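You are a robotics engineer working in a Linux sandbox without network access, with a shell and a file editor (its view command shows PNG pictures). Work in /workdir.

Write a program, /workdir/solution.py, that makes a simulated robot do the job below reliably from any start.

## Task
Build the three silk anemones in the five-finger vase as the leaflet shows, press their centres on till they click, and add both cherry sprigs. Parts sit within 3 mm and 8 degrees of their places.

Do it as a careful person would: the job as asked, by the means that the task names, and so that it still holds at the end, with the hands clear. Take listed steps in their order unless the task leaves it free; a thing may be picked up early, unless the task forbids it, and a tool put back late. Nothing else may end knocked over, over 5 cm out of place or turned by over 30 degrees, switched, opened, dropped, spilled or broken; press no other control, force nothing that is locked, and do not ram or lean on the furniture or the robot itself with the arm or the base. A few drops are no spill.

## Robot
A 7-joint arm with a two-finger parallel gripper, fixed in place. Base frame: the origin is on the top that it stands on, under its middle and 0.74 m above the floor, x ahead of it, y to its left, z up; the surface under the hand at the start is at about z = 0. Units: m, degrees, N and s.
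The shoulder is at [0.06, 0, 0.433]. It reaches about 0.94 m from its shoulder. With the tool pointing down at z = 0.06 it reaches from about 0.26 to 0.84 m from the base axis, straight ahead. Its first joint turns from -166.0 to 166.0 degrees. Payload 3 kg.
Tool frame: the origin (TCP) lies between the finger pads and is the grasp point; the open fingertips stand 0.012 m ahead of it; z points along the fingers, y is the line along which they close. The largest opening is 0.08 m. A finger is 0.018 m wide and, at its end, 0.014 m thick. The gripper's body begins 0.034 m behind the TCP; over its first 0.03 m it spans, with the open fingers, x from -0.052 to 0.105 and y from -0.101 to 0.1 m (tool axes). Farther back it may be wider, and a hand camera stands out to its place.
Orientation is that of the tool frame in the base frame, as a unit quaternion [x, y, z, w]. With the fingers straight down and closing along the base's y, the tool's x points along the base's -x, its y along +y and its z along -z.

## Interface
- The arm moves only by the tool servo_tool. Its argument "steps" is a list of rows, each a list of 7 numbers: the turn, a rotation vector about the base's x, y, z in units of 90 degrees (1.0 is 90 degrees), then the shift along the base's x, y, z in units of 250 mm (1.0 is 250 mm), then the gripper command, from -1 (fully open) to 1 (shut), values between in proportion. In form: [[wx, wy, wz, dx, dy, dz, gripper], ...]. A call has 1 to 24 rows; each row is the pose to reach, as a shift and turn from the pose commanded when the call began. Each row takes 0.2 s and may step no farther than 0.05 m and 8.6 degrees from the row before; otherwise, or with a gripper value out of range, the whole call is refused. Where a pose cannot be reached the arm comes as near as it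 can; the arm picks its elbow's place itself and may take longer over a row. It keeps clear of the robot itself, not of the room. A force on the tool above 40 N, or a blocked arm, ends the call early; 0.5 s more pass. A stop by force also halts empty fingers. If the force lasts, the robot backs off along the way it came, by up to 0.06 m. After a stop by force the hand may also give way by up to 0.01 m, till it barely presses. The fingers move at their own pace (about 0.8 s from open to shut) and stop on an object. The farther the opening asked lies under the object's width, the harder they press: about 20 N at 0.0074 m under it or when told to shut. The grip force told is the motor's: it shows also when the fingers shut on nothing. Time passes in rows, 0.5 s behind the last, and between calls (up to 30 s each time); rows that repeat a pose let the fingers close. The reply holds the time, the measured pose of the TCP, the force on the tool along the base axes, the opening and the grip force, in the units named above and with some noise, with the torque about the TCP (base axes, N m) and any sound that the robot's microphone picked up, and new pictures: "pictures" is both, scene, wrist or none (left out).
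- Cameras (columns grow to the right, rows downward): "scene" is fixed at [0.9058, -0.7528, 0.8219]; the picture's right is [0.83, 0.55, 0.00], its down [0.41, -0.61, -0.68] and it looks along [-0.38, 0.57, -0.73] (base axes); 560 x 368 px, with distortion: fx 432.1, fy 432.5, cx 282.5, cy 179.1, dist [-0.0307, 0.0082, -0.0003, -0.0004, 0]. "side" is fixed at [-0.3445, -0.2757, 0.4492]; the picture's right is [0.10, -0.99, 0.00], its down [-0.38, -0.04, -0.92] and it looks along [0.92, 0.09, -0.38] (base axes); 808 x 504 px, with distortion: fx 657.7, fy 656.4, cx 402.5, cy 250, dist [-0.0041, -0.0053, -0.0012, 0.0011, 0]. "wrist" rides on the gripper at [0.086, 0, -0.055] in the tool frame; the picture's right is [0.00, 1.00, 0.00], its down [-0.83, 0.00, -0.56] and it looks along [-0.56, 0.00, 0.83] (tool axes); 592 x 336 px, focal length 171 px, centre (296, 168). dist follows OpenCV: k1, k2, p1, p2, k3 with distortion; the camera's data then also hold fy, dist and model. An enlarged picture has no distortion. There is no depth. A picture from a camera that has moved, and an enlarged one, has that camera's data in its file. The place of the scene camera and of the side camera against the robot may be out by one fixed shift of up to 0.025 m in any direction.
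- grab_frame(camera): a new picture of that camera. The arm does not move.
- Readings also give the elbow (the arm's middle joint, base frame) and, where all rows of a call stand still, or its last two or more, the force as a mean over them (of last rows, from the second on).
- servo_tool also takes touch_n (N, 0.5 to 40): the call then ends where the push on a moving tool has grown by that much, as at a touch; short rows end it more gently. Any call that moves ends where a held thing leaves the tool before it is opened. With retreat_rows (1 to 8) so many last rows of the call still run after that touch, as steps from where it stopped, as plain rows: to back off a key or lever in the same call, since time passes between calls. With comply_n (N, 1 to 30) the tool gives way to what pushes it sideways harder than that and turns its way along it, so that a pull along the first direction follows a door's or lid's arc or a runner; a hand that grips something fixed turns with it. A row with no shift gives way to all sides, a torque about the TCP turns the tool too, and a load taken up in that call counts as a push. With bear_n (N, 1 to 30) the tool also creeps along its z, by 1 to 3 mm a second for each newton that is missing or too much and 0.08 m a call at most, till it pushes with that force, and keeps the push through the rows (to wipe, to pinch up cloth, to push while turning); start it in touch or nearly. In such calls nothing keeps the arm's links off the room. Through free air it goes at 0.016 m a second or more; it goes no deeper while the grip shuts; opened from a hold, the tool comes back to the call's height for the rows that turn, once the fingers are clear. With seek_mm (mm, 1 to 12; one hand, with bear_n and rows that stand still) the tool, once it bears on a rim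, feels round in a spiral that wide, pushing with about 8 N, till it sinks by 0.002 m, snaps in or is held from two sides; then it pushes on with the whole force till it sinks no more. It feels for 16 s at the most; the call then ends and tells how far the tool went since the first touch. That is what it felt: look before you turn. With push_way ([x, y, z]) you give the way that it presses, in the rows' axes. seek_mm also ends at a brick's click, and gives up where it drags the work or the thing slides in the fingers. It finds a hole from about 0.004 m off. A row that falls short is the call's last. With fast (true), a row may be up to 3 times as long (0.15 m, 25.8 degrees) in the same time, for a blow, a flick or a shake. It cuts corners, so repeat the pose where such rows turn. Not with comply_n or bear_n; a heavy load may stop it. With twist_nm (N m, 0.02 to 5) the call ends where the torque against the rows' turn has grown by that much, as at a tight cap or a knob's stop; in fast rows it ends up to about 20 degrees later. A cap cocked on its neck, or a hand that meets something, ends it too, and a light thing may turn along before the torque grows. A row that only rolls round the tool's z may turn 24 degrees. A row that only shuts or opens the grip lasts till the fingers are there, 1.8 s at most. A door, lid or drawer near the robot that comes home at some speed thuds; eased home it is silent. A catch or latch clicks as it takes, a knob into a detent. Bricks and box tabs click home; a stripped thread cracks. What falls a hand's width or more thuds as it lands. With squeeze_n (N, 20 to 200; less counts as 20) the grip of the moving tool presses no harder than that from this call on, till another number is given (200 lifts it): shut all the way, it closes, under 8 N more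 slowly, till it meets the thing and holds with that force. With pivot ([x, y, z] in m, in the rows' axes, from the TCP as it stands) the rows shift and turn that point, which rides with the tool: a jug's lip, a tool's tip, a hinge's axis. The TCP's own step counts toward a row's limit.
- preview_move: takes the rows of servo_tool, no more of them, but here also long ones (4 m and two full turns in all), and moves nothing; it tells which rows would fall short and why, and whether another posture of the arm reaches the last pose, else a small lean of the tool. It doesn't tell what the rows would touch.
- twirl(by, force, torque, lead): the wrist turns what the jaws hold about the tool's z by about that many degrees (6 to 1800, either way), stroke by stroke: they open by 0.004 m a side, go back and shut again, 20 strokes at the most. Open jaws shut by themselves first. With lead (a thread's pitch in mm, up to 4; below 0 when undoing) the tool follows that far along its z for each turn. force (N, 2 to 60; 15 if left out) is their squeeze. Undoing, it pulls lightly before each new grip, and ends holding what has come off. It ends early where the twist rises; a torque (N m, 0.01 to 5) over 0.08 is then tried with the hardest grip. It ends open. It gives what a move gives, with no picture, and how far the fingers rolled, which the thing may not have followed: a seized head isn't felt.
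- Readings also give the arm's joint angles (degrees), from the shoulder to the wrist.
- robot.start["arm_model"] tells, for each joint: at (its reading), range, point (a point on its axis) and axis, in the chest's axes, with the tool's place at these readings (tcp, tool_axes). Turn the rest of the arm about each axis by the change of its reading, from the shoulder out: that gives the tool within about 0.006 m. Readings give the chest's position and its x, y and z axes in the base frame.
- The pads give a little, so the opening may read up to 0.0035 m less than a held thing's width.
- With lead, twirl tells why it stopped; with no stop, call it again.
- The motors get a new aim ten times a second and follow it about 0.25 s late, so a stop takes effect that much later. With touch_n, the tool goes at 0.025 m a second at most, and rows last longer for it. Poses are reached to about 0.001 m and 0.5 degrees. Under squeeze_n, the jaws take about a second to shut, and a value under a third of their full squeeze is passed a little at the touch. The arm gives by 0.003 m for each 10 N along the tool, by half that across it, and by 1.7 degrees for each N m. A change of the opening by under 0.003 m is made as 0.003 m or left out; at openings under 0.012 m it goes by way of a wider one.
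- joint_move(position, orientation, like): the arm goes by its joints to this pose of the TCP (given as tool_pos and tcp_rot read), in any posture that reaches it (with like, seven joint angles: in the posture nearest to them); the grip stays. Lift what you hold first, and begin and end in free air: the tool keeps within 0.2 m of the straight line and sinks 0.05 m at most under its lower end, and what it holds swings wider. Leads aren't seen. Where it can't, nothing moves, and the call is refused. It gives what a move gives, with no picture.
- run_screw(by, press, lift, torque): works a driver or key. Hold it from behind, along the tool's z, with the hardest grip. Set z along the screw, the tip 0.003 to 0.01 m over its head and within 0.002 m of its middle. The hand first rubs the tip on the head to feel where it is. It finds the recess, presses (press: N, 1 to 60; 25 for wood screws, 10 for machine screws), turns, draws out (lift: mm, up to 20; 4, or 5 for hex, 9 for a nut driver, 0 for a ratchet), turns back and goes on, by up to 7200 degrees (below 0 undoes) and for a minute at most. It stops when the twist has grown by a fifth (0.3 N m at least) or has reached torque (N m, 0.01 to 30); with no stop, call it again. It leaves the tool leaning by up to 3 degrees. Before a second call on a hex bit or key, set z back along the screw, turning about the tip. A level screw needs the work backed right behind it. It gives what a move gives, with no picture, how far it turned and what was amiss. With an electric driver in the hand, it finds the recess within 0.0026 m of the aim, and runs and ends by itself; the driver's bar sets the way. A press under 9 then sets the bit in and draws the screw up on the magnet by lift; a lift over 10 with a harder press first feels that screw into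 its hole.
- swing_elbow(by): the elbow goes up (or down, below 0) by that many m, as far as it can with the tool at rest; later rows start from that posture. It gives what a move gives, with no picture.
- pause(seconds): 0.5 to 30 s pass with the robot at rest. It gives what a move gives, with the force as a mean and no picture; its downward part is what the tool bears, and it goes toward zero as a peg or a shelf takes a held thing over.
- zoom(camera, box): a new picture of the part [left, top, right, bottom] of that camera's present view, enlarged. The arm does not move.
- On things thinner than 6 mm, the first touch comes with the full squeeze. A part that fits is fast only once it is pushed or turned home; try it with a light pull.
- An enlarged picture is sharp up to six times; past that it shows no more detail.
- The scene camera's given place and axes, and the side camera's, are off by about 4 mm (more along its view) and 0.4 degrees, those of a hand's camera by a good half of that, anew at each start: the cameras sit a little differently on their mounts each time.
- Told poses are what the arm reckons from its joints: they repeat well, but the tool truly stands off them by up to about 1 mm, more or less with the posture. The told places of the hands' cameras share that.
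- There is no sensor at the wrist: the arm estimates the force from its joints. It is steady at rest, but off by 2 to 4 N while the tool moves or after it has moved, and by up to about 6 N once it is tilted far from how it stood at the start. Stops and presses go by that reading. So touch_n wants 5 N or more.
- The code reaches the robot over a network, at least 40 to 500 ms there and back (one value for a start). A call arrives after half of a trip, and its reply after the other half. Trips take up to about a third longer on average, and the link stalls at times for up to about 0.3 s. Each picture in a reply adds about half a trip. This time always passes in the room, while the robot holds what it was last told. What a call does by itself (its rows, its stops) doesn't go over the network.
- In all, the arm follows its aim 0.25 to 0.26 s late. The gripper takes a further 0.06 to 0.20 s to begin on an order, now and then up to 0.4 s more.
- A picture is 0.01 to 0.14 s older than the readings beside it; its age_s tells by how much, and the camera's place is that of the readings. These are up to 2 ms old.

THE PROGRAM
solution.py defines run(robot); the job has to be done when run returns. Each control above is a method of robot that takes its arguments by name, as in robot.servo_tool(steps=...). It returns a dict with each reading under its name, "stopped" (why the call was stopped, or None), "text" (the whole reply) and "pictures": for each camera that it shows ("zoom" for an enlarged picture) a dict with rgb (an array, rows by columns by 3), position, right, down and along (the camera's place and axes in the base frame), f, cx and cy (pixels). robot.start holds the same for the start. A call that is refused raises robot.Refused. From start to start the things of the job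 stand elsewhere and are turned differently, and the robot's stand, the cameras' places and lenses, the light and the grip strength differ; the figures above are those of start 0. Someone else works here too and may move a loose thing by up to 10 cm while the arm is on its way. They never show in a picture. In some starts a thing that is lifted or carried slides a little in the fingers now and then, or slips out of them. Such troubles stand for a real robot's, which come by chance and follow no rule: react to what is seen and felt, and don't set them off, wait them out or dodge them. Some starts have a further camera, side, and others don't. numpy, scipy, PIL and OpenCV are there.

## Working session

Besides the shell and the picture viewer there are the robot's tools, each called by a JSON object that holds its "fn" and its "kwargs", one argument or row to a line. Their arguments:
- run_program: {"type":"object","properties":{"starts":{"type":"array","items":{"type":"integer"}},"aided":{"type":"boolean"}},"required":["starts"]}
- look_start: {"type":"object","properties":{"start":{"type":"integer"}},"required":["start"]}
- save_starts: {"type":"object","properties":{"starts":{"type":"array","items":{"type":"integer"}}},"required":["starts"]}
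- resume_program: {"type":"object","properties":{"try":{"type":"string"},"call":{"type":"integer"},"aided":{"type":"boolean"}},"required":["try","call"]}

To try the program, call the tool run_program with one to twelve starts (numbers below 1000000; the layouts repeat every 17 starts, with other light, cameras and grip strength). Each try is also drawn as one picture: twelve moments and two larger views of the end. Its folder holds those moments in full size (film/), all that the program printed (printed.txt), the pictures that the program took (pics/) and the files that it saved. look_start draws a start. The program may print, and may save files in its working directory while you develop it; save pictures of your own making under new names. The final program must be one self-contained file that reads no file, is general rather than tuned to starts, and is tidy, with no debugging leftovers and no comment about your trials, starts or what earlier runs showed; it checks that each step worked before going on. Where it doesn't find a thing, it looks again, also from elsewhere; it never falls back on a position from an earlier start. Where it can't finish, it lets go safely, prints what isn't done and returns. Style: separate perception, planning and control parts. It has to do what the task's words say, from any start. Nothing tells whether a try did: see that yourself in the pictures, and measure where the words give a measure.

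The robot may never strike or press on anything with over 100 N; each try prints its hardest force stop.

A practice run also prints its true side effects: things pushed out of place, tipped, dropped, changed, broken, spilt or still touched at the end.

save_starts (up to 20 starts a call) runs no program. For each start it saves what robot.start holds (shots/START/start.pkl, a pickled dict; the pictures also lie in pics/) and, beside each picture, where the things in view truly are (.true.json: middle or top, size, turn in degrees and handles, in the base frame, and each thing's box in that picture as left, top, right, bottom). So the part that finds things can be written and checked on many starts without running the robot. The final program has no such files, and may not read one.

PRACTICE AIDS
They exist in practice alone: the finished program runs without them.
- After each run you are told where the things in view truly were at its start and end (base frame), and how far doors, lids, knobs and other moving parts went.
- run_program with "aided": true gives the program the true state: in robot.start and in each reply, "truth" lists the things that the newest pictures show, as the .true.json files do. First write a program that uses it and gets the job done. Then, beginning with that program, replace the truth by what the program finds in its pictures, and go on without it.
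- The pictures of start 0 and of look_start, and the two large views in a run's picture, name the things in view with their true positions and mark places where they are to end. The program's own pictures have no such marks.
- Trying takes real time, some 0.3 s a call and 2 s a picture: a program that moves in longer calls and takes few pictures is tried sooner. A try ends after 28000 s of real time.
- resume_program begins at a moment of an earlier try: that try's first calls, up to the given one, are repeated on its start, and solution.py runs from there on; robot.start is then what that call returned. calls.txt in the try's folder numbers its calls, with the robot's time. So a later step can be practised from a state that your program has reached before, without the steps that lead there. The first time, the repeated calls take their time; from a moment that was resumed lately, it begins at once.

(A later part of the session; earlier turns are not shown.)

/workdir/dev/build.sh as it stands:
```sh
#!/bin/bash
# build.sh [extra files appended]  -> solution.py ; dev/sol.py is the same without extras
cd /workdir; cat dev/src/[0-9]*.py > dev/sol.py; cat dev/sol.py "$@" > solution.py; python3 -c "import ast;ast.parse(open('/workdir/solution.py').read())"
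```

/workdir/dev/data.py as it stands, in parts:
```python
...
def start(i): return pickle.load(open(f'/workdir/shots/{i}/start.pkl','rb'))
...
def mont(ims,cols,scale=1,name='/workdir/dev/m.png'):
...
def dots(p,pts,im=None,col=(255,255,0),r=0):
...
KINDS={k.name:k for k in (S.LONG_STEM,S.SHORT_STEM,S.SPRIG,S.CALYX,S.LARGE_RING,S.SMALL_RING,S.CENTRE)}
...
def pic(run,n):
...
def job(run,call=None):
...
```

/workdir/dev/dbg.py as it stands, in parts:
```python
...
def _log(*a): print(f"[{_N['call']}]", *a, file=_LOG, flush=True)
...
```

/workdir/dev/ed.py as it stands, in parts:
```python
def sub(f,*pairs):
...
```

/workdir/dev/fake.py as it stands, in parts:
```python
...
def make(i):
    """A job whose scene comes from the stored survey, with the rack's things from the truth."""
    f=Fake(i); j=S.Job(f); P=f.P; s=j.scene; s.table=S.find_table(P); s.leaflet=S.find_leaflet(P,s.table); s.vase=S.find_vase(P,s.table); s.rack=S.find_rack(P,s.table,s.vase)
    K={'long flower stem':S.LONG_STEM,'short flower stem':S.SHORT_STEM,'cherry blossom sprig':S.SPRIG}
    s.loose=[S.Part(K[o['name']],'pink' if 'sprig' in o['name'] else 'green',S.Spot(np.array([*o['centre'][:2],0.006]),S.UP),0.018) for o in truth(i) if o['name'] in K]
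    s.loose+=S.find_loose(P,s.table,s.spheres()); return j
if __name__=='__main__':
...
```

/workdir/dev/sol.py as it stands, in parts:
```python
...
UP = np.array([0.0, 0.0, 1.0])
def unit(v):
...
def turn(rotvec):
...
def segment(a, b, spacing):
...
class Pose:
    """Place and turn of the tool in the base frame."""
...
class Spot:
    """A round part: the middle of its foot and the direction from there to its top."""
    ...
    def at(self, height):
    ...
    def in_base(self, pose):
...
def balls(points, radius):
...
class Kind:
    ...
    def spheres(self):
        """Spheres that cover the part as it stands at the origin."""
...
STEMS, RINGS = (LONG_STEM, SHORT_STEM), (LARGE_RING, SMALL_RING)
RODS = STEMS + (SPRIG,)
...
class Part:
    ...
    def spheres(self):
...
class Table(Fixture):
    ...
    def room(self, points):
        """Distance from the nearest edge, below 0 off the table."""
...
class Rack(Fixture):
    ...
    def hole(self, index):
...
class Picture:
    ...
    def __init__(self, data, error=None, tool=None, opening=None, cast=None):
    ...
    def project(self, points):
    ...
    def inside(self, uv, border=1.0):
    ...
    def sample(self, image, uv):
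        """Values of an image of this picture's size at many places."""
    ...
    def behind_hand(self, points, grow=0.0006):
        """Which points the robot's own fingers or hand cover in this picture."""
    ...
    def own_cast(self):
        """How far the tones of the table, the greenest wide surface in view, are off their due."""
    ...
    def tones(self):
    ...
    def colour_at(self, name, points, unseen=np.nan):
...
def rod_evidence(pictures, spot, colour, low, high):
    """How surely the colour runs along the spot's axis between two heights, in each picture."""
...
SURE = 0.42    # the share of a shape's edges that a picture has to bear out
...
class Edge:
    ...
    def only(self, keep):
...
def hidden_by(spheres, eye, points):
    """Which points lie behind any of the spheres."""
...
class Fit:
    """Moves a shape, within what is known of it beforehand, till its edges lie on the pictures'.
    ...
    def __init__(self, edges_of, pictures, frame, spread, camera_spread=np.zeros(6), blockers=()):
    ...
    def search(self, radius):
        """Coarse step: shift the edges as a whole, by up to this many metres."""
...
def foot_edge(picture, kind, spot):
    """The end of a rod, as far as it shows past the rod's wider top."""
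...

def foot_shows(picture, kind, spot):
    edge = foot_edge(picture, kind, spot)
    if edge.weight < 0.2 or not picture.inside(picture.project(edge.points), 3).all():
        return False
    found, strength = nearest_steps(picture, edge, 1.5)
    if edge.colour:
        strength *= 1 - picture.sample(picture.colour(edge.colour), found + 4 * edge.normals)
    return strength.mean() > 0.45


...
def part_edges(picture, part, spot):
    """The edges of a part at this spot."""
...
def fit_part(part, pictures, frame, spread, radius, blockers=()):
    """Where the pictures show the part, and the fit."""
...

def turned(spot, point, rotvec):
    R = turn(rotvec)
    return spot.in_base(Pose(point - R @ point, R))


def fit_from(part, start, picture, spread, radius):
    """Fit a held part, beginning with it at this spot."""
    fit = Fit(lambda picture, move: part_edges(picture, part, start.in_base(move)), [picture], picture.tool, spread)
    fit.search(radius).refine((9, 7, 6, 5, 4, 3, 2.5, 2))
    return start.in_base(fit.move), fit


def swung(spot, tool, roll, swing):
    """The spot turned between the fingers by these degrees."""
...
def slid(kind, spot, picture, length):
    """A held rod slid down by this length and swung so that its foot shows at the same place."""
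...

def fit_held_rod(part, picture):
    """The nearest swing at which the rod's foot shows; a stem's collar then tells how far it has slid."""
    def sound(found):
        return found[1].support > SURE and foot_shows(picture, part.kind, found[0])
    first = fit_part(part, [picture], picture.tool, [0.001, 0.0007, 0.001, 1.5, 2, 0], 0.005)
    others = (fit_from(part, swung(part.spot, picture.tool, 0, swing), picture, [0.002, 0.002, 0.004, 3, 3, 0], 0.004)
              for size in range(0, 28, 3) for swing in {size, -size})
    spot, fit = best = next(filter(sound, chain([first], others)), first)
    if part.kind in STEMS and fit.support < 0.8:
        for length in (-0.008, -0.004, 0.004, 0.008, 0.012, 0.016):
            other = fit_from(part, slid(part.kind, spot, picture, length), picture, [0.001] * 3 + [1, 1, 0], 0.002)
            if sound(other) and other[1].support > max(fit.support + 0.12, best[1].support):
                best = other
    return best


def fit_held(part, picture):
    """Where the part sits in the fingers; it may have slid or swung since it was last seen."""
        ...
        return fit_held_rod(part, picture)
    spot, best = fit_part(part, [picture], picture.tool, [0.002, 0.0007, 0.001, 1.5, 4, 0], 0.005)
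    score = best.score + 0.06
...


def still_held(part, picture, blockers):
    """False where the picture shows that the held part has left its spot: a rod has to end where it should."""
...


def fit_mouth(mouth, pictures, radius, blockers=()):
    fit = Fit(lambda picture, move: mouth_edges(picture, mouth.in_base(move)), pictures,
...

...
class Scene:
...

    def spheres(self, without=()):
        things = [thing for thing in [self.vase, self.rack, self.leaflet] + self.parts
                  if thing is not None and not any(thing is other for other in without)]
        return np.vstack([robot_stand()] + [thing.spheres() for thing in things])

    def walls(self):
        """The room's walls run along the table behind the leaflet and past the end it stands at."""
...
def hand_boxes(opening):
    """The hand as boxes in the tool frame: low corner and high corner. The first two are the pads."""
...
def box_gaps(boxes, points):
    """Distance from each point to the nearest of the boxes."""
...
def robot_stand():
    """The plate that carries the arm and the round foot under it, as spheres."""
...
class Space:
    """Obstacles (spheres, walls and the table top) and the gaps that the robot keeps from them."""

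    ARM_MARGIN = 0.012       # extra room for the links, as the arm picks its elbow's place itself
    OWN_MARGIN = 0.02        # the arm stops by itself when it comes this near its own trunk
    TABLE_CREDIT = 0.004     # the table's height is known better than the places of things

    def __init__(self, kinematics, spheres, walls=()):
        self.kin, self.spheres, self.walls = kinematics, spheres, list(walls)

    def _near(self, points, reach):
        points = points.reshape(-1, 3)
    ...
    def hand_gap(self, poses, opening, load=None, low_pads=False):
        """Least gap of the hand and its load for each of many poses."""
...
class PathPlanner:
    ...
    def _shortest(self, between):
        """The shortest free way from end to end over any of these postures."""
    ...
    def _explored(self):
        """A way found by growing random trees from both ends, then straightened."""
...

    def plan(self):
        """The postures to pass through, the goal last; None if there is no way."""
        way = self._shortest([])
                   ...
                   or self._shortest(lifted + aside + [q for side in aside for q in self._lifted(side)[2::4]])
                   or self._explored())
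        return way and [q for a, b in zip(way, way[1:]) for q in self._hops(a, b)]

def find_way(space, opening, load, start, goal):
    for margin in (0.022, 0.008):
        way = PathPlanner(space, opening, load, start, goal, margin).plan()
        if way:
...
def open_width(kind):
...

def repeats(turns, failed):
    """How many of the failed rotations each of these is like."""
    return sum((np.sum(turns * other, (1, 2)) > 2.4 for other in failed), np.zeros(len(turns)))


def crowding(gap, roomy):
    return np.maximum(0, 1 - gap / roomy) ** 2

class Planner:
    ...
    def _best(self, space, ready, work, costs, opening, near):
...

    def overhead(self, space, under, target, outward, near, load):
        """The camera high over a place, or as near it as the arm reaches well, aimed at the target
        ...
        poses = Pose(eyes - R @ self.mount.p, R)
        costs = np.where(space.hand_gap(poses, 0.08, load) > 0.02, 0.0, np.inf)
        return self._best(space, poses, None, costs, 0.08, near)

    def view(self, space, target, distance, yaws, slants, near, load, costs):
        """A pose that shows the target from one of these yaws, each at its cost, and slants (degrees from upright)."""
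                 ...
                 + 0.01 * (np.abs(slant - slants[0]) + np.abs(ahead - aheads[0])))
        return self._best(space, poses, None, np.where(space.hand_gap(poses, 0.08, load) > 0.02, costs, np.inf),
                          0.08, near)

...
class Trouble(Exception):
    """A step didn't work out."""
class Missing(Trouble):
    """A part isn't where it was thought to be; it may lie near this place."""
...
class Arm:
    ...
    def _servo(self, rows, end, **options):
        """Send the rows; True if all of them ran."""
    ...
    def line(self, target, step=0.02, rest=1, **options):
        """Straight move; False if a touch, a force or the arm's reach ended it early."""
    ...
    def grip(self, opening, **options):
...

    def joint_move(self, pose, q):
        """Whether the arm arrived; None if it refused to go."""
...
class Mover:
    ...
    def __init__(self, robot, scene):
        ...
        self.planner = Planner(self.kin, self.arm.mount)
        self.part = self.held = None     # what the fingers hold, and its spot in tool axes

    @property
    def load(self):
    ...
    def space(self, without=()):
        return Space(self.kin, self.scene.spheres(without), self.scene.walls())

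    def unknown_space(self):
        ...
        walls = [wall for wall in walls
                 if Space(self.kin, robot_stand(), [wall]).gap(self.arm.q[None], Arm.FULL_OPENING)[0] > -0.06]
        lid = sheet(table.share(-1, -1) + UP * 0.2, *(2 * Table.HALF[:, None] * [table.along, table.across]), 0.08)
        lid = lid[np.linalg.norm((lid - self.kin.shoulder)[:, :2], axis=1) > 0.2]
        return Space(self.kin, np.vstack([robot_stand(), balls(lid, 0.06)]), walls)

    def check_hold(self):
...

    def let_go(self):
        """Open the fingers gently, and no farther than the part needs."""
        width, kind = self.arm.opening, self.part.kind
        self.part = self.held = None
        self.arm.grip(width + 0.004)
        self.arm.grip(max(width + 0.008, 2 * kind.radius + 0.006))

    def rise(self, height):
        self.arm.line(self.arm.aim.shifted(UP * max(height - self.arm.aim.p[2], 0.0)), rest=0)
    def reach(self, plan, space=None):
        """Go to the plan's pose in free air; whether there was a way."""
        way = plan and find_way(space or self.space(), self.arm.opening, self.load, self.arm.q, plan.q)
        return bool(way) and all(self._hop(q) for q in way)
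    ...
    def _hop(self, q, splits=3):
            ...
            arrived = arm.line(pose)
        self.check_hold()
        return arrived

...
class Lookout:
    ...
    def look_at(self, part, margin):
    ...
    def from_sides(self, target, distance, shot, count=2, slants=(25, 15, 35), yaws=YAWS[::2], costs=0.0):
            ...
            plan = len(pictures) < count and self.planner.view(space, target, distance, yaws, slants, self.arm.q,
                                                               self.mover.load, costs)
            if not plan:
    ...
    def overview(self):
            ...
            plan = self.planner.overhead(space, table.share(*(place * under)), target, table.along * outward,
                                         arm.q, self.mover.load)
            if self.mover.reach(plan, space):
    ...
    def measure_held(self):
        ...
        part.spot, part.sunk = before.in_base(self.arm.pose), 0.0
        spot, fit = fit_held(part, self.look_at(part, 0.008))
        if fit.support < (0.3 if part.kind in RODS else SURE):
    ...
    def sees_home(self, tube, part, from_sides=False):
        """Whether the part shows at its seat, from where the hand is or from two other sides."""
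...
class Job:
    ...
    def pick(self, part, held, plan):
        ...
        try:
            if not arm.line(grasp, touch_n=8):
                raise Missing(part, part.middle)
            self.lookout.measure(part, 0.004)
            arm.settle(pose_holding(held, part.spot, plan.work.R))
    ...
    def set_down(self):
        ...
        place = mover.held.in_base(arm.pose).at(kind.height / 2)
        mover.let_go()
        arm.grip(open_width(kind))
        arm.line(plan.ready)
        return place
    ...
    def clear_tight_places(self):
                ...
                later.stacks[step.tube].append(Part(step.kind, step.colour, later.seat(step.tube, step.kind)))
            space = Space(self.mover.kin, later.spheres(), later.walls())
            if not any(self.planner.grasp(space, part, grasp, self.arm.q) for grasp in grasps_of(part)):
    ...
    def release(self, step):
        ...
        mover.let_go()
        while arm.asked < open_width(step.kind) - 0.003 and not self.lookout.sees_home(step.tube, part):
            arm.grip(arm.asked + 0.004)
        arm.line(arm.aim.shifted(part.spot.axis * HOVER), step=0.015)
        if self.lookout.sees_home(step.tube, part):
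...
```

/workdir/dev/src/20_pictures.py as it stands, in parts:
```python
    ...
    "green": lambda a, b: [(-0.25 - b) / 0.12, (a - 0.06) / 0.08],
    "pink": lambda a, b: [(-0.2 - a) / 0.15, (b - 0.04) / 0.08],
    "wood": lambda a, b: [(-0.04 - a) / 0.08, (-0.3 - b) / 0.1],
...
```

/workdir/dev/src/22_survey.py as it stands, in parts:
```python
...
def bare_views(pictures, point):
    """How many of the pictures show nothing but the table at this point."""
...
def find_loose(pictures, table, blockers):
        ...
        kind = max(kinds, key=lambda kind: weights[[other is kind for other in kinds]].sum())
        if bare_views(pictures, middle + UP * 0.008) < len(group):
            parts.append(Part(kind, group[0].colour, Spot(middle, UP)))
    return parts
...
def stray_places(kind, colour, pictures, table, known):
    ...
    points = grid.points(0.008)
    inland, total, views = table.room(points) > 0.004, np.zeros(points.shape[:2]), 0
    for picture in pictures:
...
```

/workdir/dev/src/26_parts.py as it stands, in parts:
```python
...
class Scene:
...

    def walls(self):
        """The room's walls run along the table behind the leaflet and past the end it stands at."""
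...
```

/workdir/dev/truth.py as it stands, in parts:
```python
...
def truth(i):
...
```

View /workdir/dev/m.png

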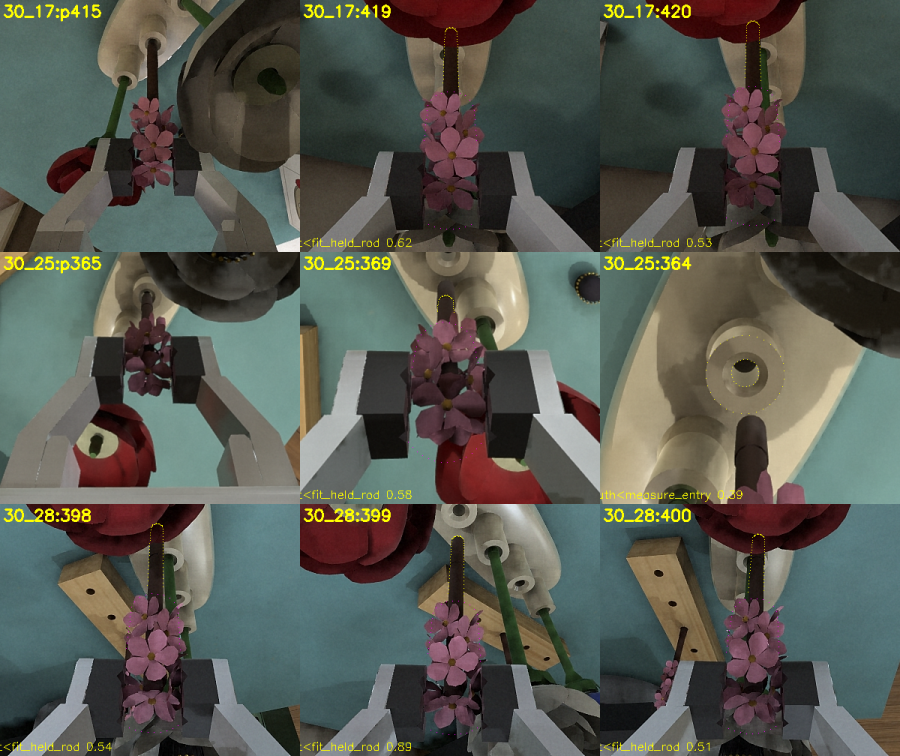

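```bash
cd /workdir/dev; cat ed.py; cat > e1.py <<'E'
from ed import sub
sub('26_parts.py',
(('def still_held(part, picture, blockers):','def fit_mouth('),'''def shaft_share(part, picture, points, blockers):
    """The share of these places at which a rod like this one shows; a half if they are out of sight."""
    points = points[~picture.behind_hand(points, 0.0015) & ~hidden_by(blockers, picture.eye, points)
                    & picture.inside(picture.project(points))]
    if len(points) < 3:
        return 0.5
    if part.kind in STEMS:
        return np.mean(picture.colour_at("green", points) > 0.4)
    side = unit(np.cross(part.spot.axis, picture.eye - points[0])) * 0.0065
    middle, left, right = (picture.sample(picture.tones, picture.project(points + way * side))[:, 2]
                           for way in (0, -1, 1))
    return np.mean((middle < np.minimum(left, right) - 0.15) | (middle < np.maximum(left, right) - 0.6)
                   | (picture.colour_at("pink", points) > 0.4))


def still_held(part, picture, blockers):
    """False where the picture shows that the held part has left its spot: a rod has to end where it should."""
    if part.kind in RODS:
        end, axis = part.spot.at(part.sunk), part.spot.axis
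        beyond = unit(np.cross(axis, np.cross(picture.eye - end, axis)))
        own, past = (shaft_share(part, picture, segment(end + way * near, end + way * far, 0.0007), blockers)
                     for way, near, far in ((axis, 0.002, 0.012), (beyond, 0.0075, 0.011)))
        _log("SHOWN", own, past)
        return own >= 0.5 >= past
    spot, fit = fit_part(part, [picture], picture.tool, [0.002, 0.001, 0.001, 3, 4, 0], 0.005)
    return fit.support > 0.3 and np.linalg.norm(np.cross(spot.foot - part.spot.foot, part.spot.axis)) < 0.003


'''),
('''def foot_shows(picture, kind, spot):
    edge = foot_edge(picture, kind, spot)
''','''def foot_shows(picture, kind, spot, blockers):
    edge = foot_edge(picture, kind, spot)
    edge = edge.only(~hidden_by(blockers, picture.eye, edge.points))
'''),
('''def fit_from(part, start, picture, spread, radius):
    """Fit a held part, beginning with it at this spot."""
    fit = Fit(lambda picture, move: part_edges(picture, part, start.in_base(move)), [picture], picture.tool, spread)
''','''def fit_from(part, start, picture, spread, radius, blockers=()):
    """Fit a held part, beginning with it at this spot."""
    fit = Fit(lambda picture, move: part_edges(picture, part, start.in_base(move)), [picture], picture.tool, spread,
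              blockers=blockers)
'''),
(('def fit_held_rod(part, picture):','    spot, best = fit_part(part, [picture], picture.tool, [0.002, 0.0007'),'''def fit_held_rod(part, picture, blockers):
    """The nearest swing at which the rod's foot shows; a stem's collar then tells how far it has slid."""
    def sound(found):
        return found[1].support > SURE and foot_shows(picture, part.kind, found[0], blockers)
    first = fit_part(part, [picture], picture.tool, [0.001, 0.0007, 0.001, 1.5, 2, 0], 0.005, blockers)
    others = (fit_from(part, swung(part.spot, picture.tool, 0, swing), picture, [0.002, 0.002, 0.004, 3, 3, 0], 0.004,
                       blockers) for size in range(0, 28, 3) for swing in {size, -size})
    spot, fit = best = next(filter(sound, chain([first], others)), first)
    if part.kind in STEMS and fit.support < 0.8:
        for length in (-0.008, -0.004, 0.004, 0.008, 0.012, 0.016):
            other = fit_from(part, slid(part.kind, spot, picture, length), picture, [0.001] * 3 + [1, 1, 0], 0.002,
                             blockers)
            if sound(other) and other[1].support > max(fit.support + 0.12, best[1].support):
                best = other
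    return best


def fit_held(part, picture, blockers):
    """Where the part sits in the fingers; it may have slid or swung since it was last seen."""
    if part.kind in RODS:
        return fit_held_rod(part, picture, blockers)
'''),
('''def turned(spot, point, rotvec):
    R = turn(rotvec)
    return spot.in_base(Pose(point - R @ point, R))


''',''),
('''    def spheres(self, without=()):
        things = [thing for thing in [self.vase, self.rack, self.leaflet] + self.parts
                  if thing is not None and not any(thing is other for other in without)]
        return np.vstack([robot_stand()] + [thing.spheres() for thing in things])
''','''    def spheres(self, without=(), stand=True):
        things = [thing for thing in [self.vase, self.rack, self.leaflet] + self.parts
                  if thing is not None and not any(thing is other for other in without)]
        return np.vstack([robot_stand()] * stand + [thing.spheres() for thing in things])

    def petals(self):
        """The rings on the stems as spheres that leave no gaps to see through."""
        rings = [part.spheres() for stack in self.stacks for part in stack if part.kind in RINGS]
        return np.vstack([np.zeros((0, 4))] + rings) + [0, 0, 0, 0.002]
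'''))
sub('30_kinematics.py',
('''    OWN_MARGIN = 0.02        # the arm stops by itself when it comes this near its own trunk
''','''    OWN_MARGIN = 0.021       # the arm stops by itself when it comes this near its own trunk or stand
'''),
('''    def __init__(self, kinematics, spheres, walls=()):
        self.kin, self.spheres, self.walls = kinematics, spheres, list(walls)
''','''    def __init__(self, kinematics, spheres, walls=()):
        self.kin, self.walls = kinematics, list(walls)
        self.spheres = np.vstack([robot_stand() + [0, 0, 0, self.OWN_MARGIN], np.reshape(spheres, (-1, 4))])
'''),
('''    """Obstacles (spheres, walls and the table top) and the gaps that the robot keeps from them."""''',
 '''    """Obstacles (spheres, walls, the table top and the arm's stand) and the gaps that the robot keeps from them."""'''),
('''    def plan(self):
        """The postures to pass through, the goal last; None if there is no way."""''','''    def plan(self, trail):
        """The postures to pass through, the goal last; None if there is no way. The trail shows the way out of a corner."""'''),
('''                   or self._explored())''','''                   or self._shortest(lifted + trail[-25:])
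                   or self._explored())'''),
('def find_way(space, opening, load, start, goal):','def find_way(space, opening, load, start, goal, trail):'),
('goal, margin).plan()','goal, margin).plan(trail)'))
sub('34_plans.py',
('def overhead(self, space, under, target, outward, near, load):','def overhead(self, space, under, target, outward, near, opening, load):'),
('''        costs = np.where(space.hand_gap(poses, 0.08, load) > 0.02, 0.0, np.inf)
        return self._best(space, poses, None, costs, 0.08, near)''','''        costs = np.where(space.hand_gap(poses, opening, load) > 0.02, 0.0, np.inf)
        return self._best(space, poses, None, costs, opening, near)'''),
('def view(self, space, target, distance, yaws, slants, near, load, costs):','def view(self, space, target, distance, yaws, slants, near, opening, load, costs):'),
('''np.where(space.hand_gap(poses, 0.08, load) > 0.02, costs, np.inf),
                          0.08, near)''','''np.where(space.hand_gap(poses, opening, load) > 0.02, costs, np.inf),
                          opening, near)'''),
(('def repeats(turns, failed):','def crowding('),'''def repeats(turns, failed):
    """How many of the failed rotations each of these is like; endless for one that has failed twice."""
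    likeness_ = np.einsum("aij,bij->ab", turns, np.reshape(failed, (-1, 3, 3)))
    return np.where((likeness_ > 2.96).sum(1) < 2, (likeness_ > 2.4).sum(1), np.inf)


'''))
sub('40_control.py',
('''    def joint_move(self, pose, q):''','''    def ease_open(self, opening):
        """Open in small steps, so that what was held doesn't follow a finger."""
        widths = np.linspace(self.opening, opening, max(2, int((opening - self.opening) / 0.004) + 1))[1:]
        self.asked = opening
        self._servo([[0] * 6 + [1 - 2 * width / self.FULL_OPENING] for width in (*widths, opening)], self.aim)

    def joint_move(self, pose, q):'''))
sub('42_mover.py',
('''        self.part = self.held = None     # what the fingers hold, and its spot in tool axes
''','''        self.part = self.held = None     # what the fingers hold, and its spot in tool axes
        self.trail = []                  # the postures that the arm has passed through
'''),
('self.scene.spheres(without), self.scene.walls())','self.scene.spheres(without, stand=False), self.scene.walls())'),
('Space(self.kin, robot_stand(), [wall])','Space(self.kin, [], [wall])'),
('Space(self.kin, np.vstack([robot_stand(), balls(lid, 0.06)]), walls)','Space(self.kin, balls(lid, 0.06), walls)'),
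(('    def let_go(self):','    def rise('),'''    def let_go(self):
        width = open_width(self.part.kind)
        self.part = self.held = None
        self.arm.ease_open(width)

'''),
('self.arm.q, plan.q)','self.arm.q, plan.q, self.trail)'),
('''        self.check_hold()
        return arrived''','''        self.trail.append(arm.q)
        self.check_hold()
        return arrived'''))
sub('46_lookout.py',
('''                                                               self.mover.load, costs)''','''                                                               self.arm.opening, self.mover.load, costs)'''),
('arm.q, self.mover.load)','arm.q, arm.opening, self.mover.load)'),
('fit_held(part, self.look_at(part, 0.008))','fit_held(part, self.look_at(part, 0.008), self.scene.petals())'))
sub('50_task.py',
('''        mover.let_go()
        arm.grip(open_width(kind))
''','''        mover.let_go()
'''),
('''        while arm.asked < open_width(step.kind) - 0.003 and not self.lookout.sees_home(step.tube, part):
            arm.grip(arm.asked + 0.004)
''',''),
('later.spheres(), later.walls())','later.spheres(stand=False), later.walls())'),
('''            if not arm.line(grasp, touch_n=8):
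                raise Missing(part, part.middle)
''','''            if not arm.line(grasp, touch_n=8):
                raise Missing(part, part.middle) if arm.touched else Trouble(f"the arm doesn't reach the {part}")
'''))
E
python3 e1.py; cd ..; dev/build.sh dev/dbg.py; grep -n "turned(" dev/sol.py; cat dev/src/00_head.py; grep -n "def segment" -A6 dev/src/10_geometry.py
```

```text
def sub(f,*pairs):
    f='/workdir/dev/src/'+f if '/' not in f else f
    s=open(f).read()
    for a,b in pairs:
        if isinstance(a,tuple):
            i=s.index(a[0]); j=s.index(a[1],i) if a[1] else len(s); s=s[:i]+b+s[j:]
        else:
            assert s.count(a)==1,(f,a,s.count(a)); s=s.replace(a,b)
    open(f,'w').write(s)
"""Builds three silk anemones and two cherry sprigs in a five-finger vase."""
from dataclasses import dataclass, field, replace
from functools import cached_property
from itertools import chain, product

import cv2
import numpy as np
from scipy import ndimage
from scipy.optimize import minimize
from scipy.sparse.csgraph import dijkstra
from scipy.spatial.distance import cdist
from scipy.spatial.transform import Rotation
44:def segment(a, b, spacing):
45-    count = max(2, int(np.ceil(np.linalg.norm(np.subtract(b, a)) / spacing)) + 1)
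46-    return np.linspace(a, b, count)
47-
48-
49-def sheet(corner, edge_a, edge_b, spacing):
50-    zero = np.zeros(3)
```

```bash
cd /workdir/dev; cat > t3.py <<'E'
from data import *
import re,collections
res=collections.defaultdict(list); S._log=lambda *a:0
bad=[]
for d in sorted(glob.glob('/workdir/runs/030_*')):
    r=d.split('/')[-1]; last=0; depth=0; kind=None
    for l in open(d+'/log.txt'):
        m=re.search(r'do_step \d (long stem|short stem|sprig|calyx)',l)
        if m: kind=KINDS[m[1]]
        m=re.search(r'held \[(.*?)\] \[(.*?)\]',l)
        if m: foot=np.array(m[1].split(),float)/1e3; ax=S.unit(np.array(m[2].split(),float)); depth=0
        m=re.search(r'fit \S+ \[(\d+)',l)
        if m: last=int(m[1])
        m=re.search(r'DEPTH .* (\S+) (\S+)$',l.strip())
        if m: depth=float(m[1])/1e3
        if 'SHOWN' in l:
            last+=1; p=pic(r,last); sp=S.Spot(foot,ax).in_base(p.tool)
            f=lambda s,dep:S.still_held(S.Part(kind,'',s,dep),p,np.zeros((0,4)))
            key=(kind.name,depth>0)
            ok=f(sp,depth)
            if not ok: bad.append((r,last))
            res[key].append([ok]+[f(S.swung(sp,p.tool,0,a),depth) for a in (-8,-5,5,8)]+[f(S.Spot(sp.at(a),sp.axis),depth) for a in (-0.015,0.015)])
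for k,v in res.items(): print(k,len(v),np.mean(v,0).round(2))
print(bad)
E
python3 t3.py
```

```text
Traceback (most recent call last):
  File "/workdir/dev/t3.py", line 11, in <module>
    if m: foot=np.array(m[1].split(),float)/1e3; ax=S.unit(np.array(m[2].split(),float)); depth=0
               ~~~~~~~~^^^^^^^^^^^^^^^^^^^^
ValueError: could not convert string to float: '40]'
```

```bash
cd /workdir/dev; sed -i "s/m=re.search(r'held \\\\\[(.\*?)/m=re.search(r' held \\\\[(.*?)/" t3.py; grep -n "held" t3.py | head -2; python3 t3.py
```

```text
10:        m=re.search(r' held \[(.*?)\] \[(.*?)\]',l)
18:            f=lambda s,dep:S.still_held(S.Part(kind,'',s,dep),p,np.zeros((0,4)))
('long stem', False) 6 [1.   0.   0.   0.   0.   0.17 0.17]
('long stem', True) 6 [1.   0.   0.   0.5  0.   1.   0.17]
('short stem', False) 14 [1.   0.36 0.21 0.43 0.   0.43 0.43]
('short stem', True) 12 [1.   0.25 0.25 0.75 0.67 0.42 0.33]
('sprig', False) 28 [0.79 0.04 0.04 0.68 0.04 0.82 0.  ]
('sprig', True) 4 [0.75 0.25 0.5  0.25 0.5  0.25 0.5 ]
[('030_start20', 366), ('030_start20', 373), ('030_start21', 390), ('030_start21', 391), ('030_start25', 372), ('030_start25', 375), ('030_start28', 422)]
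```

```bash
cd /workdir/dev; python3 f.py 3 0.75 30_20:p366,p373 30_21:p390,p391 30_25:p372,p375,p368 30_28:p422,p394
```

```text
(no output)
```

View /workdir/dev/m.png

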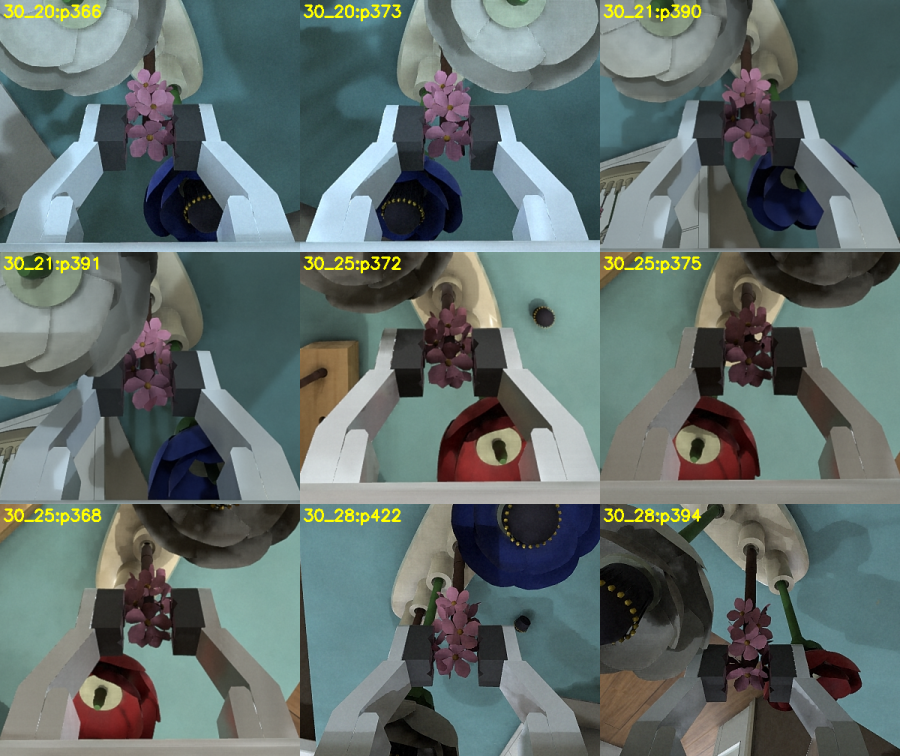

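```bash
cd /workdir/dev; cat > e2.py <<'E'
from ed import sub
import re
sub('26_parts.py',
(('    def spheres(self, without=(), stand=True):','    def walls('),'''    def spheres(self, without=()):
        things = [thing for thing in [self.vase, self.rack, self.leaflet] + self.parts
                  if thing is not None and not any(thing is other for other in without)]
        return np.vstack([thing.spheres() for thing in things])

    def screens(self, without=()):
        """What may hide a thing from the camera."""
        return np.vstack([robot_stand(), self.spheres(without) + [0, 0, 0, 0.001]])

'''))
sub('42_mover.py',('self.scene.spheres(without, stand=False)','self.scene.spheres(without)'))
sub('50_task.py',('later.spheres(stand=False)','later.spheres()'))
f='/workdir/dev/src/46_lookout.py'; s=open(f).read(); s=s.replace('scene.spheres(','scene.screens(').replace('self.scene.petals()','self.scene.screens([self.scene.vase])'); open(f,'w').write(s)
E
python3 e2.py; sed -i 's/S.find_loose(P,s.table,s.spheres())/S.find_loose(P,s.table,s.screens())/' fake.py; cd ..; dev/build.sh dev/dbg.py; head -12 runs/030_start25/log.txt | cut -c1-700; cd dev; python3 - <<'E'
from data import *
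j=job('030_start25',int(sorted(glob.glob('/workdir/runs/030_start25/state*'))[0][-8:-4])); print(j.scene.rack)
print([(o['name'][:12],np.round(o['centre'],3)) for o in truth(8) if re.search('stem|sprig|rack',o['name'])] if (re:=__import__('re')) else 0)
rk=j.scene.rack; ims=[]
for n in (1,2,3,4,5,6,11,12):
    p=pic('030_start25',n); ims.append(dots(p,np.vstack([rk.hole(i).at(np.array([0.018,0.05,0.08,0.11])) for i in range(5)]),r=1))
mont(ims,2,0.8)
E
```

```text
[23]   fit fit_vase<locate_vase [7, 8, 9, 10] sup 0.88 vis 4.11 [-2.28 -1.54  0.  ] [0.   0.   0.04] [0.89 0.86 0.88 0.87] [-0.89 -3.41  0.04] [0.01 0.28 0.12]
[28] survey -> white large ring [647. -24.]; red small ring [ 650. -143.]; centre [ 376. -175.]; blue large ring [ 457. -242.]; white small ring [ 592. -230.]; calyx [ 309. -214.]; centre [ 197. -147.]; red large ring [ 699. -242.]; calyx [ 187. -190.]; centre [ 197. -243.]; blue small ring [ 797. -258.]; calyx [ 106. -150.]; white large ring [354.  49.]; long stem [315.  51.]; short stem [185.  75.]; short stem [228.  67.]; sprig [271.  59.] vase Vase(middle=array([ 0.46, -0.08,  0.  ]), yaw=np.float64(0.23673961110309513))
[28] find !! pink sprig None
[30] look_again !!
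[46] look_again -> white large ring [647. -24.]; red small ring [ 650. -143.]; centre [ 376. -175.]; blue large ring [ 457. -242.]; white small ring [ 592. -230.]; calyx [ 309. -214.]; centre [ 197. -147.]; red large ring [ 699. -242.]; calyx [ 187. -190.]; centre [ 197. -243.]; blue small ring [ 797. -258.]; calyx [ 106. -150.]; white large ring [354.  49.]; long stem [315.  51.]; short stem [185.  75.]; short stem [228.  67.]; sprig [271.  59.]
[51] look_again !!
[64] look_again -> white large ring [647. -24.]; red small ring [ 650. -143.]; centre [ 376. -175.]; blue large ring [ 457. -242.]; white small ring [ 592. -230.]; calyx [ 309. -214.]; centre [ 197. -147.]; red large ring [ 699. -242.]; calyx [ 187. -190.]; centre [ 197. -243.]; blue small ring [ 797. -258.]; calyx [ 106. -150.]; white large ring [354.  49.]; long stem [315.  54.]; short stem [185.  76.]; short stem [228.  69.]; sprig [272.  61.]
[64] find -> False
[64] find !! pink sprig None
[67] look_again !!
[80] look_again -> white large ring [647. -24.]; red small ring [ 650. -143.]; centre [ 376. -175.]; blue large ring [ 457. -242.]; white small ring [ 592. -230.]; calyx [ 309. -214.]; centre [ 197. -147.]; red large ring [ 699. -242.]; calyx [ 187. -190.]; centre [ 197. -243.]; blue small ring [ 797. -258.]; calyx [ 106. -150.]; white large ring [354.  49.]; long stem [315.  53.]; short stem [185.  76.]; short stem [228.  68.]; sprig [272.  60.]
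[83] look_again !!
Rack(middle=array([0.27165188, 0.06276681, 0.        ]), yaw=np.float64(2.9624785169300427))
[('short flower', array([0.186, 0.076, 0.065])), ('long flower ', array([0.316, 0.053, 0.083])), ('short flower', array([0.23 , 0.068, 0.065])), ('cherry bloss', array([0.359, 0.045, 0.063])), ('cherry bloss', array([0.273, 0.061, 0.063]))]
```

View /workdir/dev/m.png

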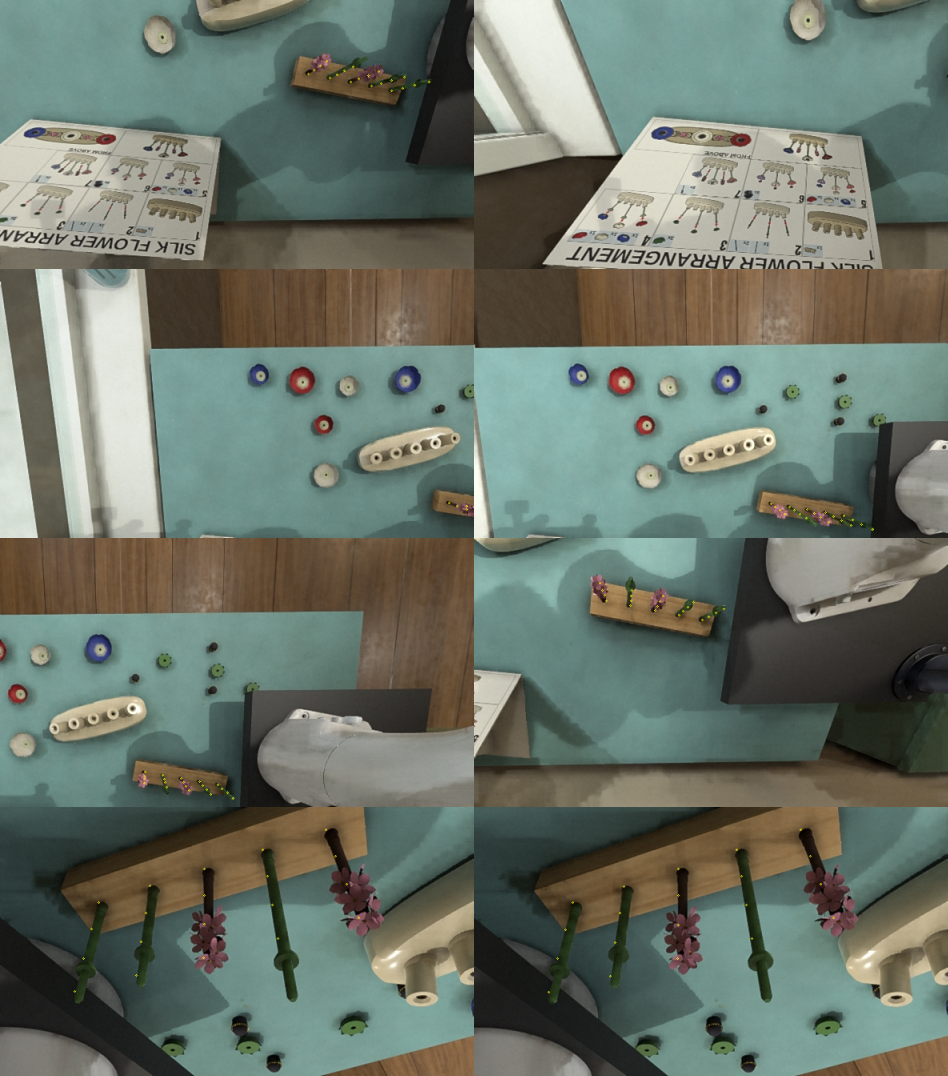

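```bash
cd /workdir/dev; python3 - <<'E'
from data import *
np.set_printoptions(precision=2,suppress=True,linewidth=160)
for r in ('030_start25','030_start17','030_start18','030_start20','030_start21','030_start28'):
    c=int(sorted(glob.glob(f'/workdir/runs/{r}/state*'))[0][-8:-4]); j=job(r,c); rk=j.scene.rack
    p=pic(r,11); print(r,'cast',p.cast,'own',p.own_cast())
    print(np.array([[S.rod_evidence([p],rk.hole(i),*t) for i in range(5)] for t in (("pink", 0.082, 0.108), ("green", 0.05, 0.1), ("green", 0.118, 0.14))]).ravel())
    t=p.tones.reshape(-1,3); m=(t[:,0]<-0.35)&(t[:,1]>-0.15)&(t[:,2]>4.2); print('  pinkish',np.percentile(t[m],[10,50,90],axis=0).T.ravel())
    m=(t[:,0]<-0.05)&(t[:,1]<-0.3)&(t[:,2]>4.2); print('  wood',np.percentile(t[m],[10,50,90],axis=0).T.ravel())
E
python3 f.py 3 0.75 30_25:361,362,363
```

```text
030_start25 cast [0.04 0.   0.  ] own [ 0.03 -0.    0.  ]
[0.43 0.   0.66 0.   0.   0.   1.   0.   1.   1.   0.09 1.   0.   0.12 0.12]
  pinkish [-0.54 -0.48 -0.41 -0.03  0.06  0.1   4.27  4.56  4.9 ]
  wood [-0.31 -0.27 -0.24 -0.44 -0.41 -0.36  4.56  4.8   4.96]
030_start17 cast [0.01 0.   0.  ] own [ 0.01 -0.01  0.  ]
[0.87 0.   0.9  0.   0.   0.   1.   0.   1.   1.   0.1  1.   0.   0.12 0.11]
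  pinkish [-0.55 -0.5  -0.43  0.02  0.07  0.13  4.62  4.92  5.1 ]
  wood [-0.31 -0.28 -0.22 -0.49 -0.45 -0.4   4.61  4.89  5.02]
030_start18 cast [-0.01 -0.01  0.  ] own [-0.   -0.01  0.  ]
[0.69 0.   0.68 0.   0.   0.   1.   0.   1.   1.   0.   1.   0.   0.12 0.12]
  pinkish [-0.55 -0.49 -0.42  0.01  0.06  0.1   4.3   4.67  5.05]
  wood [-0.32 -0.26 -0.23 -0.46 -0.41 -0.37  4.53  4.95  5.09]
030_start20 cast [0.19 0.13 0.  ] own [0.2  0.12 0.  ]
[0.   0.   0.96 0.   0.96 1.   1.   0.   1.   0.2  0.12 0.12 0.   1.   0.  ]
  pinkish [-0.51 -0.46 -0.41  0.06  0.1   0.13  4.8   5.08  5.25]
  wood [-0.27 -0.24 -0.22 -0.46 -0.42 -0.39  4.77  5.06  5.21]
030_start21 cast [0.14 0.1  0.  ] own [0.12 0.06 0.  ]
[0.   0.   0.91 0.   0.94 1.   1.   0.01 1.   0.   0.07 0.07 0.   1.   0.  ]
  pinkish [-0.52 -0.48 -0.42  0.05  0.09  0.11  4.43  4.82  5.01]
  wood [-0.32 -0.28 -0.24 -0.51 -0.45 -0.41  4.36  4.63  4.96]
030_start28 cast [0.09 0.08 0.  ] own [0.09 0.07 0.  ]
[0.   0.   0.85 0.   0.86 1.   1.   0.   1.   0.02 0.04 0.04 0.   1.   0.  ]
  pinkish [-0.53 -0.47 -0.42  0.05  0.08  0.1   4.63  4.94  5.09]
  wood [-0.3  -0.26 -0.24 -0.49 -0.44 -0.41  4.5   4.92  5.07]
```

View /workdir/dev/m.png

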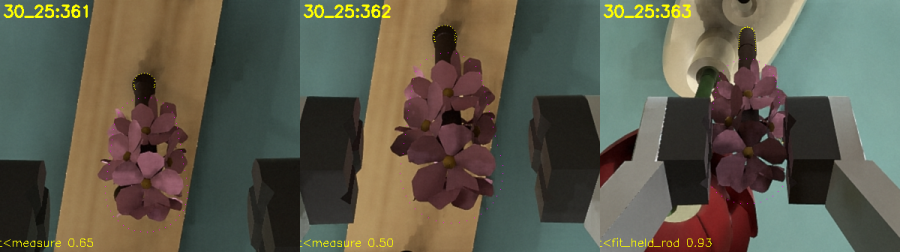

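```bash
cd /workdir/dev; cat > e3.py <<'E'
from ed import sub
sub('20_pictures.py',('[(-0.2 - a) / 0.15, (b - 0.04) / 0.08]','[(-0.25 - a) / 0.12, (a + 0.85) / 0.2, (b + 0.01) / 0.06]'))
sub('22_survey.py',('''        if bare_views(pictures, middle + UP * 0.008) < len(group):
''','''        apart = np.min(np.linalg.norm(blockers[:, :3] - middle - UP * 0.008, axis=1) - blockers[:, 3])
        if apart > 0 and bare_views(pictures, middle + UP * 0.008) < len(group):
'''),('table.room(points) > 0.004, np.zeros','table.room(points) > 0.01, np.zeros'))
E
python3 e3.py; cd ..; dev/build.sh dev/dbg.py; cd dev; python3 fake.py 1 8 2>&1 | cut -c1-600
```

```text
1 44s 0 sh4/-10(0,1) ca4/-10(0,0) ca2/10(1,0) la0/-48(1,0) la4/10(0,0) la2 FAIL [array([0.194, 0.007, 0.   ])] [[], []] sm4/10(0,5) ce0/-10(0,7) ce4/10(0,7) ce2/20(4,7)
8 49s 0 lo2/-20(0,1) sh0/-40(1,1) sh4 FAIL [array([0.186, 0.076, 0.006])] [[], []] ca0/-20(0,0) ca4/20(1,0) ca2 FAIL [array([ 0.107, -0.15 ,  0.   ])] [[], []] la0/-20(0,0) la4/-10(0,0) la2/10(1,0) sm0/-20(0,5) sm4/10(0,5) sm2/-10(0,5) ce0/-20(0,7) ce4/20(1,7) ce2/-48(2,7) sp3/-30(0,3)
```

```bash
cd /workdir/dev; grep -h "\] pick [a-z]" ../runs/030_start25/log.txt | grep -E "\[ ?(18[0-9]|10[0-9]|22[0-9])\." | cut -c1-150 | head; cat > t2.py <<'E'
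from data import *
import re
np.set_printoptions(precision=0,suppress=True,linewidth=160)
j=job('030_start18',246); kin=j.mover.kin
st=S.robot_stand()
out=[]
for d in sorted(glob.glob('/workdir/runs/0[123]*')):
    for f in sorted(glob.glob(d+'/p[0-9]*.pkl')):
        try: _,p,R,o,*_=pickle.load(open(f,'rb'))
        except Exception: continue
        if np.hypot(p[0],p[1])>0.36 or p[2]>0.2: continue
        loc=(st[:,:3]-p)@R; B=S.hand_boxes(o)
        g=np.array([(S.box_gaps(B[i:i+1],loc)-st[:,3]).min()*1e3 for i in range(len(B))])
        if g.min()<24: out.append((g.min(),f[14:],p*1e3,g))
seen=set()
for o in sorted(out,key=lambda o:o[0]):
    k=tuple((o[2]/8).round())
    if k not in seen: seen.add(k); print(*o[1:])
E
python3 t2.py | head -30
```

```text
[124] pick short stem [228.49  66.94   6.  ] pitch -40 cost 1.41 q [ 24.   4.  -3. 167.   1.  49.   0.]
[152] pick short stem [185.17  74.68   6.  ] pitch -48 cost 0.88 q [ 31.   7.  -0. 167.   1.  54.   0.]
[217] pick calyx [ 187.41 -190.42    0.  ] pitch 10 cost 0.55 q [ -60.   29.   -3.  169.  -17.   -9. -156.]
[243] pick calyx [ 105.86 -149.87    0.  ] pitch -48 cost 3.40 q [-83.  33.   2. 155.   9.  40.   0.]
030_start25/p086.pkl [ 102. -145.   16.] [42. 16. 38. 19. 38. 26. 26. 36. 70.  0. 22. 65. 60.]
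016_start9/p025.pkl [ 136. -162.  115.] [  6.  35.  16.  46.  29.  54.  45.  71.  56.  95.  88. 117. 123.]
023_start31/p019.pkl [  64. -151.  115.] [ 16.   6.  33.  21.  45.  32.  31.  69.  60.  97.  91. 116. 107.]
022_start9/p091.pkl [  92. -161.  112.] [ 26.   8.  31.  15.  39.  27.  43.  69.  52. 103.  90. 114. 115.]
016_start13/p013.pkl [191. -76.  24.] [47. 47. 45. 45. 45. 45. 40. 48. 81.  9. 31. 76. 69.]
023_start31/p025.pkl [ 108. -156.  114.] [ 20.  10.  36.  24.  48.  35.  34.  72.  64.  98.  93. 118. 109.]
030_start25/p057.pkl [186.  75. 114.] [ 10.  26.  22.  41.  33.  53.  24.  67.  61.  98.  94. 112. 129.]
023_start17/p046.pkl [ 228. -166.   15.] [100.  75.  95.  69.  93.  65.  54.  46.  97.  10.  31.  51.  34.]
016_start1/p046.pkl [ 206. -119.   20.] [89. 39. 87. 32. 87. 28. 18. 18. 63. 11. 32. 46. 44.]
023_start19/p043.pkl [185.  -2.  16.] [39. 39. 48. 48. 48. 48. 42. 51. 83. 11. 33. 79. 71.]
030_start25/p324.pkl [ 193. -242.   67.] [ 84. 132.  76. 132.  72. 132.  11.  70.  92. 110. 114. 101. 136.]
016_start9/p112.pkl [ 181. -160.  119.] [ 12.  52.  26.  58.  38.  65.  52.  79.  74.  80.  93. 125. 131.]
016_start9/p019.pkl [  92. -160.  114.] [ 23.  12.  39.  26.  51.  38.  37.  76.  68.  98.  96. 122. 112.]
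016_start5/p037.pkl [181.  83. 114.] [ 17.  12.  34.  28.  47.  40.  48.  80.  70.  98.  95. 127. 121.]
015_start4/p037.pkl [ 242. -126.   15.] [112.  65. 108.  53. 104.  43.  13.  30.  75.  37.  54.  44.  25.]
023_start33/p025.pkl [177. 106. 114.] [ 13.  13.  30.  30.  43.  43.  59.  85.  73.  98.  94. 131. 131.]
030_start21/p050.pkl [ 245. -129.   60.] [ 51. 105.  43. 105.  41. 105.  14.  43.  47. 130. 101.  81. 117.]
023_start29/p032.pkl [ 109. -173.  115.] [ 42.  15.  53.  24.  63.  32.  40.  67.  66.  90.  92. 114. 112.]
030_start18/p061.pkl [ 205. -119.   20.] [81. 47. 79. 45. 81. 45. 38. 45. 80. 16. 39. 72. 65.]
023_start31/p102.pkl [187. -33.  24.] [33. 47. 39. 46. 39. 47. 25. 44. 77. 16. 39. 76. 77.]
023_start23/p108.pkl [185. -86.  24.] [44. 44. 43. 43. 44. 44. 40. 51. 81. 16. 38. 82. 76.]
023_start29/p024.pkl [  66. -169.  115.] [ 17.  33.  29.  47.  40.  59.  33.  76.  70. 104. 101. 121. 136.]
023_start31/p043.pkl [ -20. -187.   17.] [48. 37. 55. 43. 62. 51. 29. 51. 91. 17. 42. 77. 58.]
030_start25/p224.pkl [ 195. -144.   24.] [64. 42. 62. 40. 62. 40. 32. 40. 75. 17. 36. 69. 64.]
030_start25/p186.pkl [ 189. -245.   68.] [134.  86. 134.  78. 134.  74.  17.  75.  95. 120. 118. 107.  81.]
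030_start25/p272.pkl [ 199. -240.   68.] [132.  84. 132.  76. 132.  73.  17.  73.  86. 145. 126. 106.  88.]
016_start9/p099.pkl [232. -30.  24.] [ 79.  79.  78.  77.  79.  79.  73.  77. 115.  18.  46.  98.  83.]
015_start4/p036.pkl [ 246. -133.   60.] [106.  53. 105.  45. 106.  43.  18.  43.  81.  49.  73.  81.  70.]
016_start1/p045.pkl [ 213. -127.   63.] [82. 18. 84. 19. 88. 25. 25. 43. 69. 46. 65. 87. 87.]
030_start21/p151.pkl [278. -83.  68.] [135.  87. 134.  79. 135.  76.  18.  75.  95.  95. 113. 108.  81.]
```

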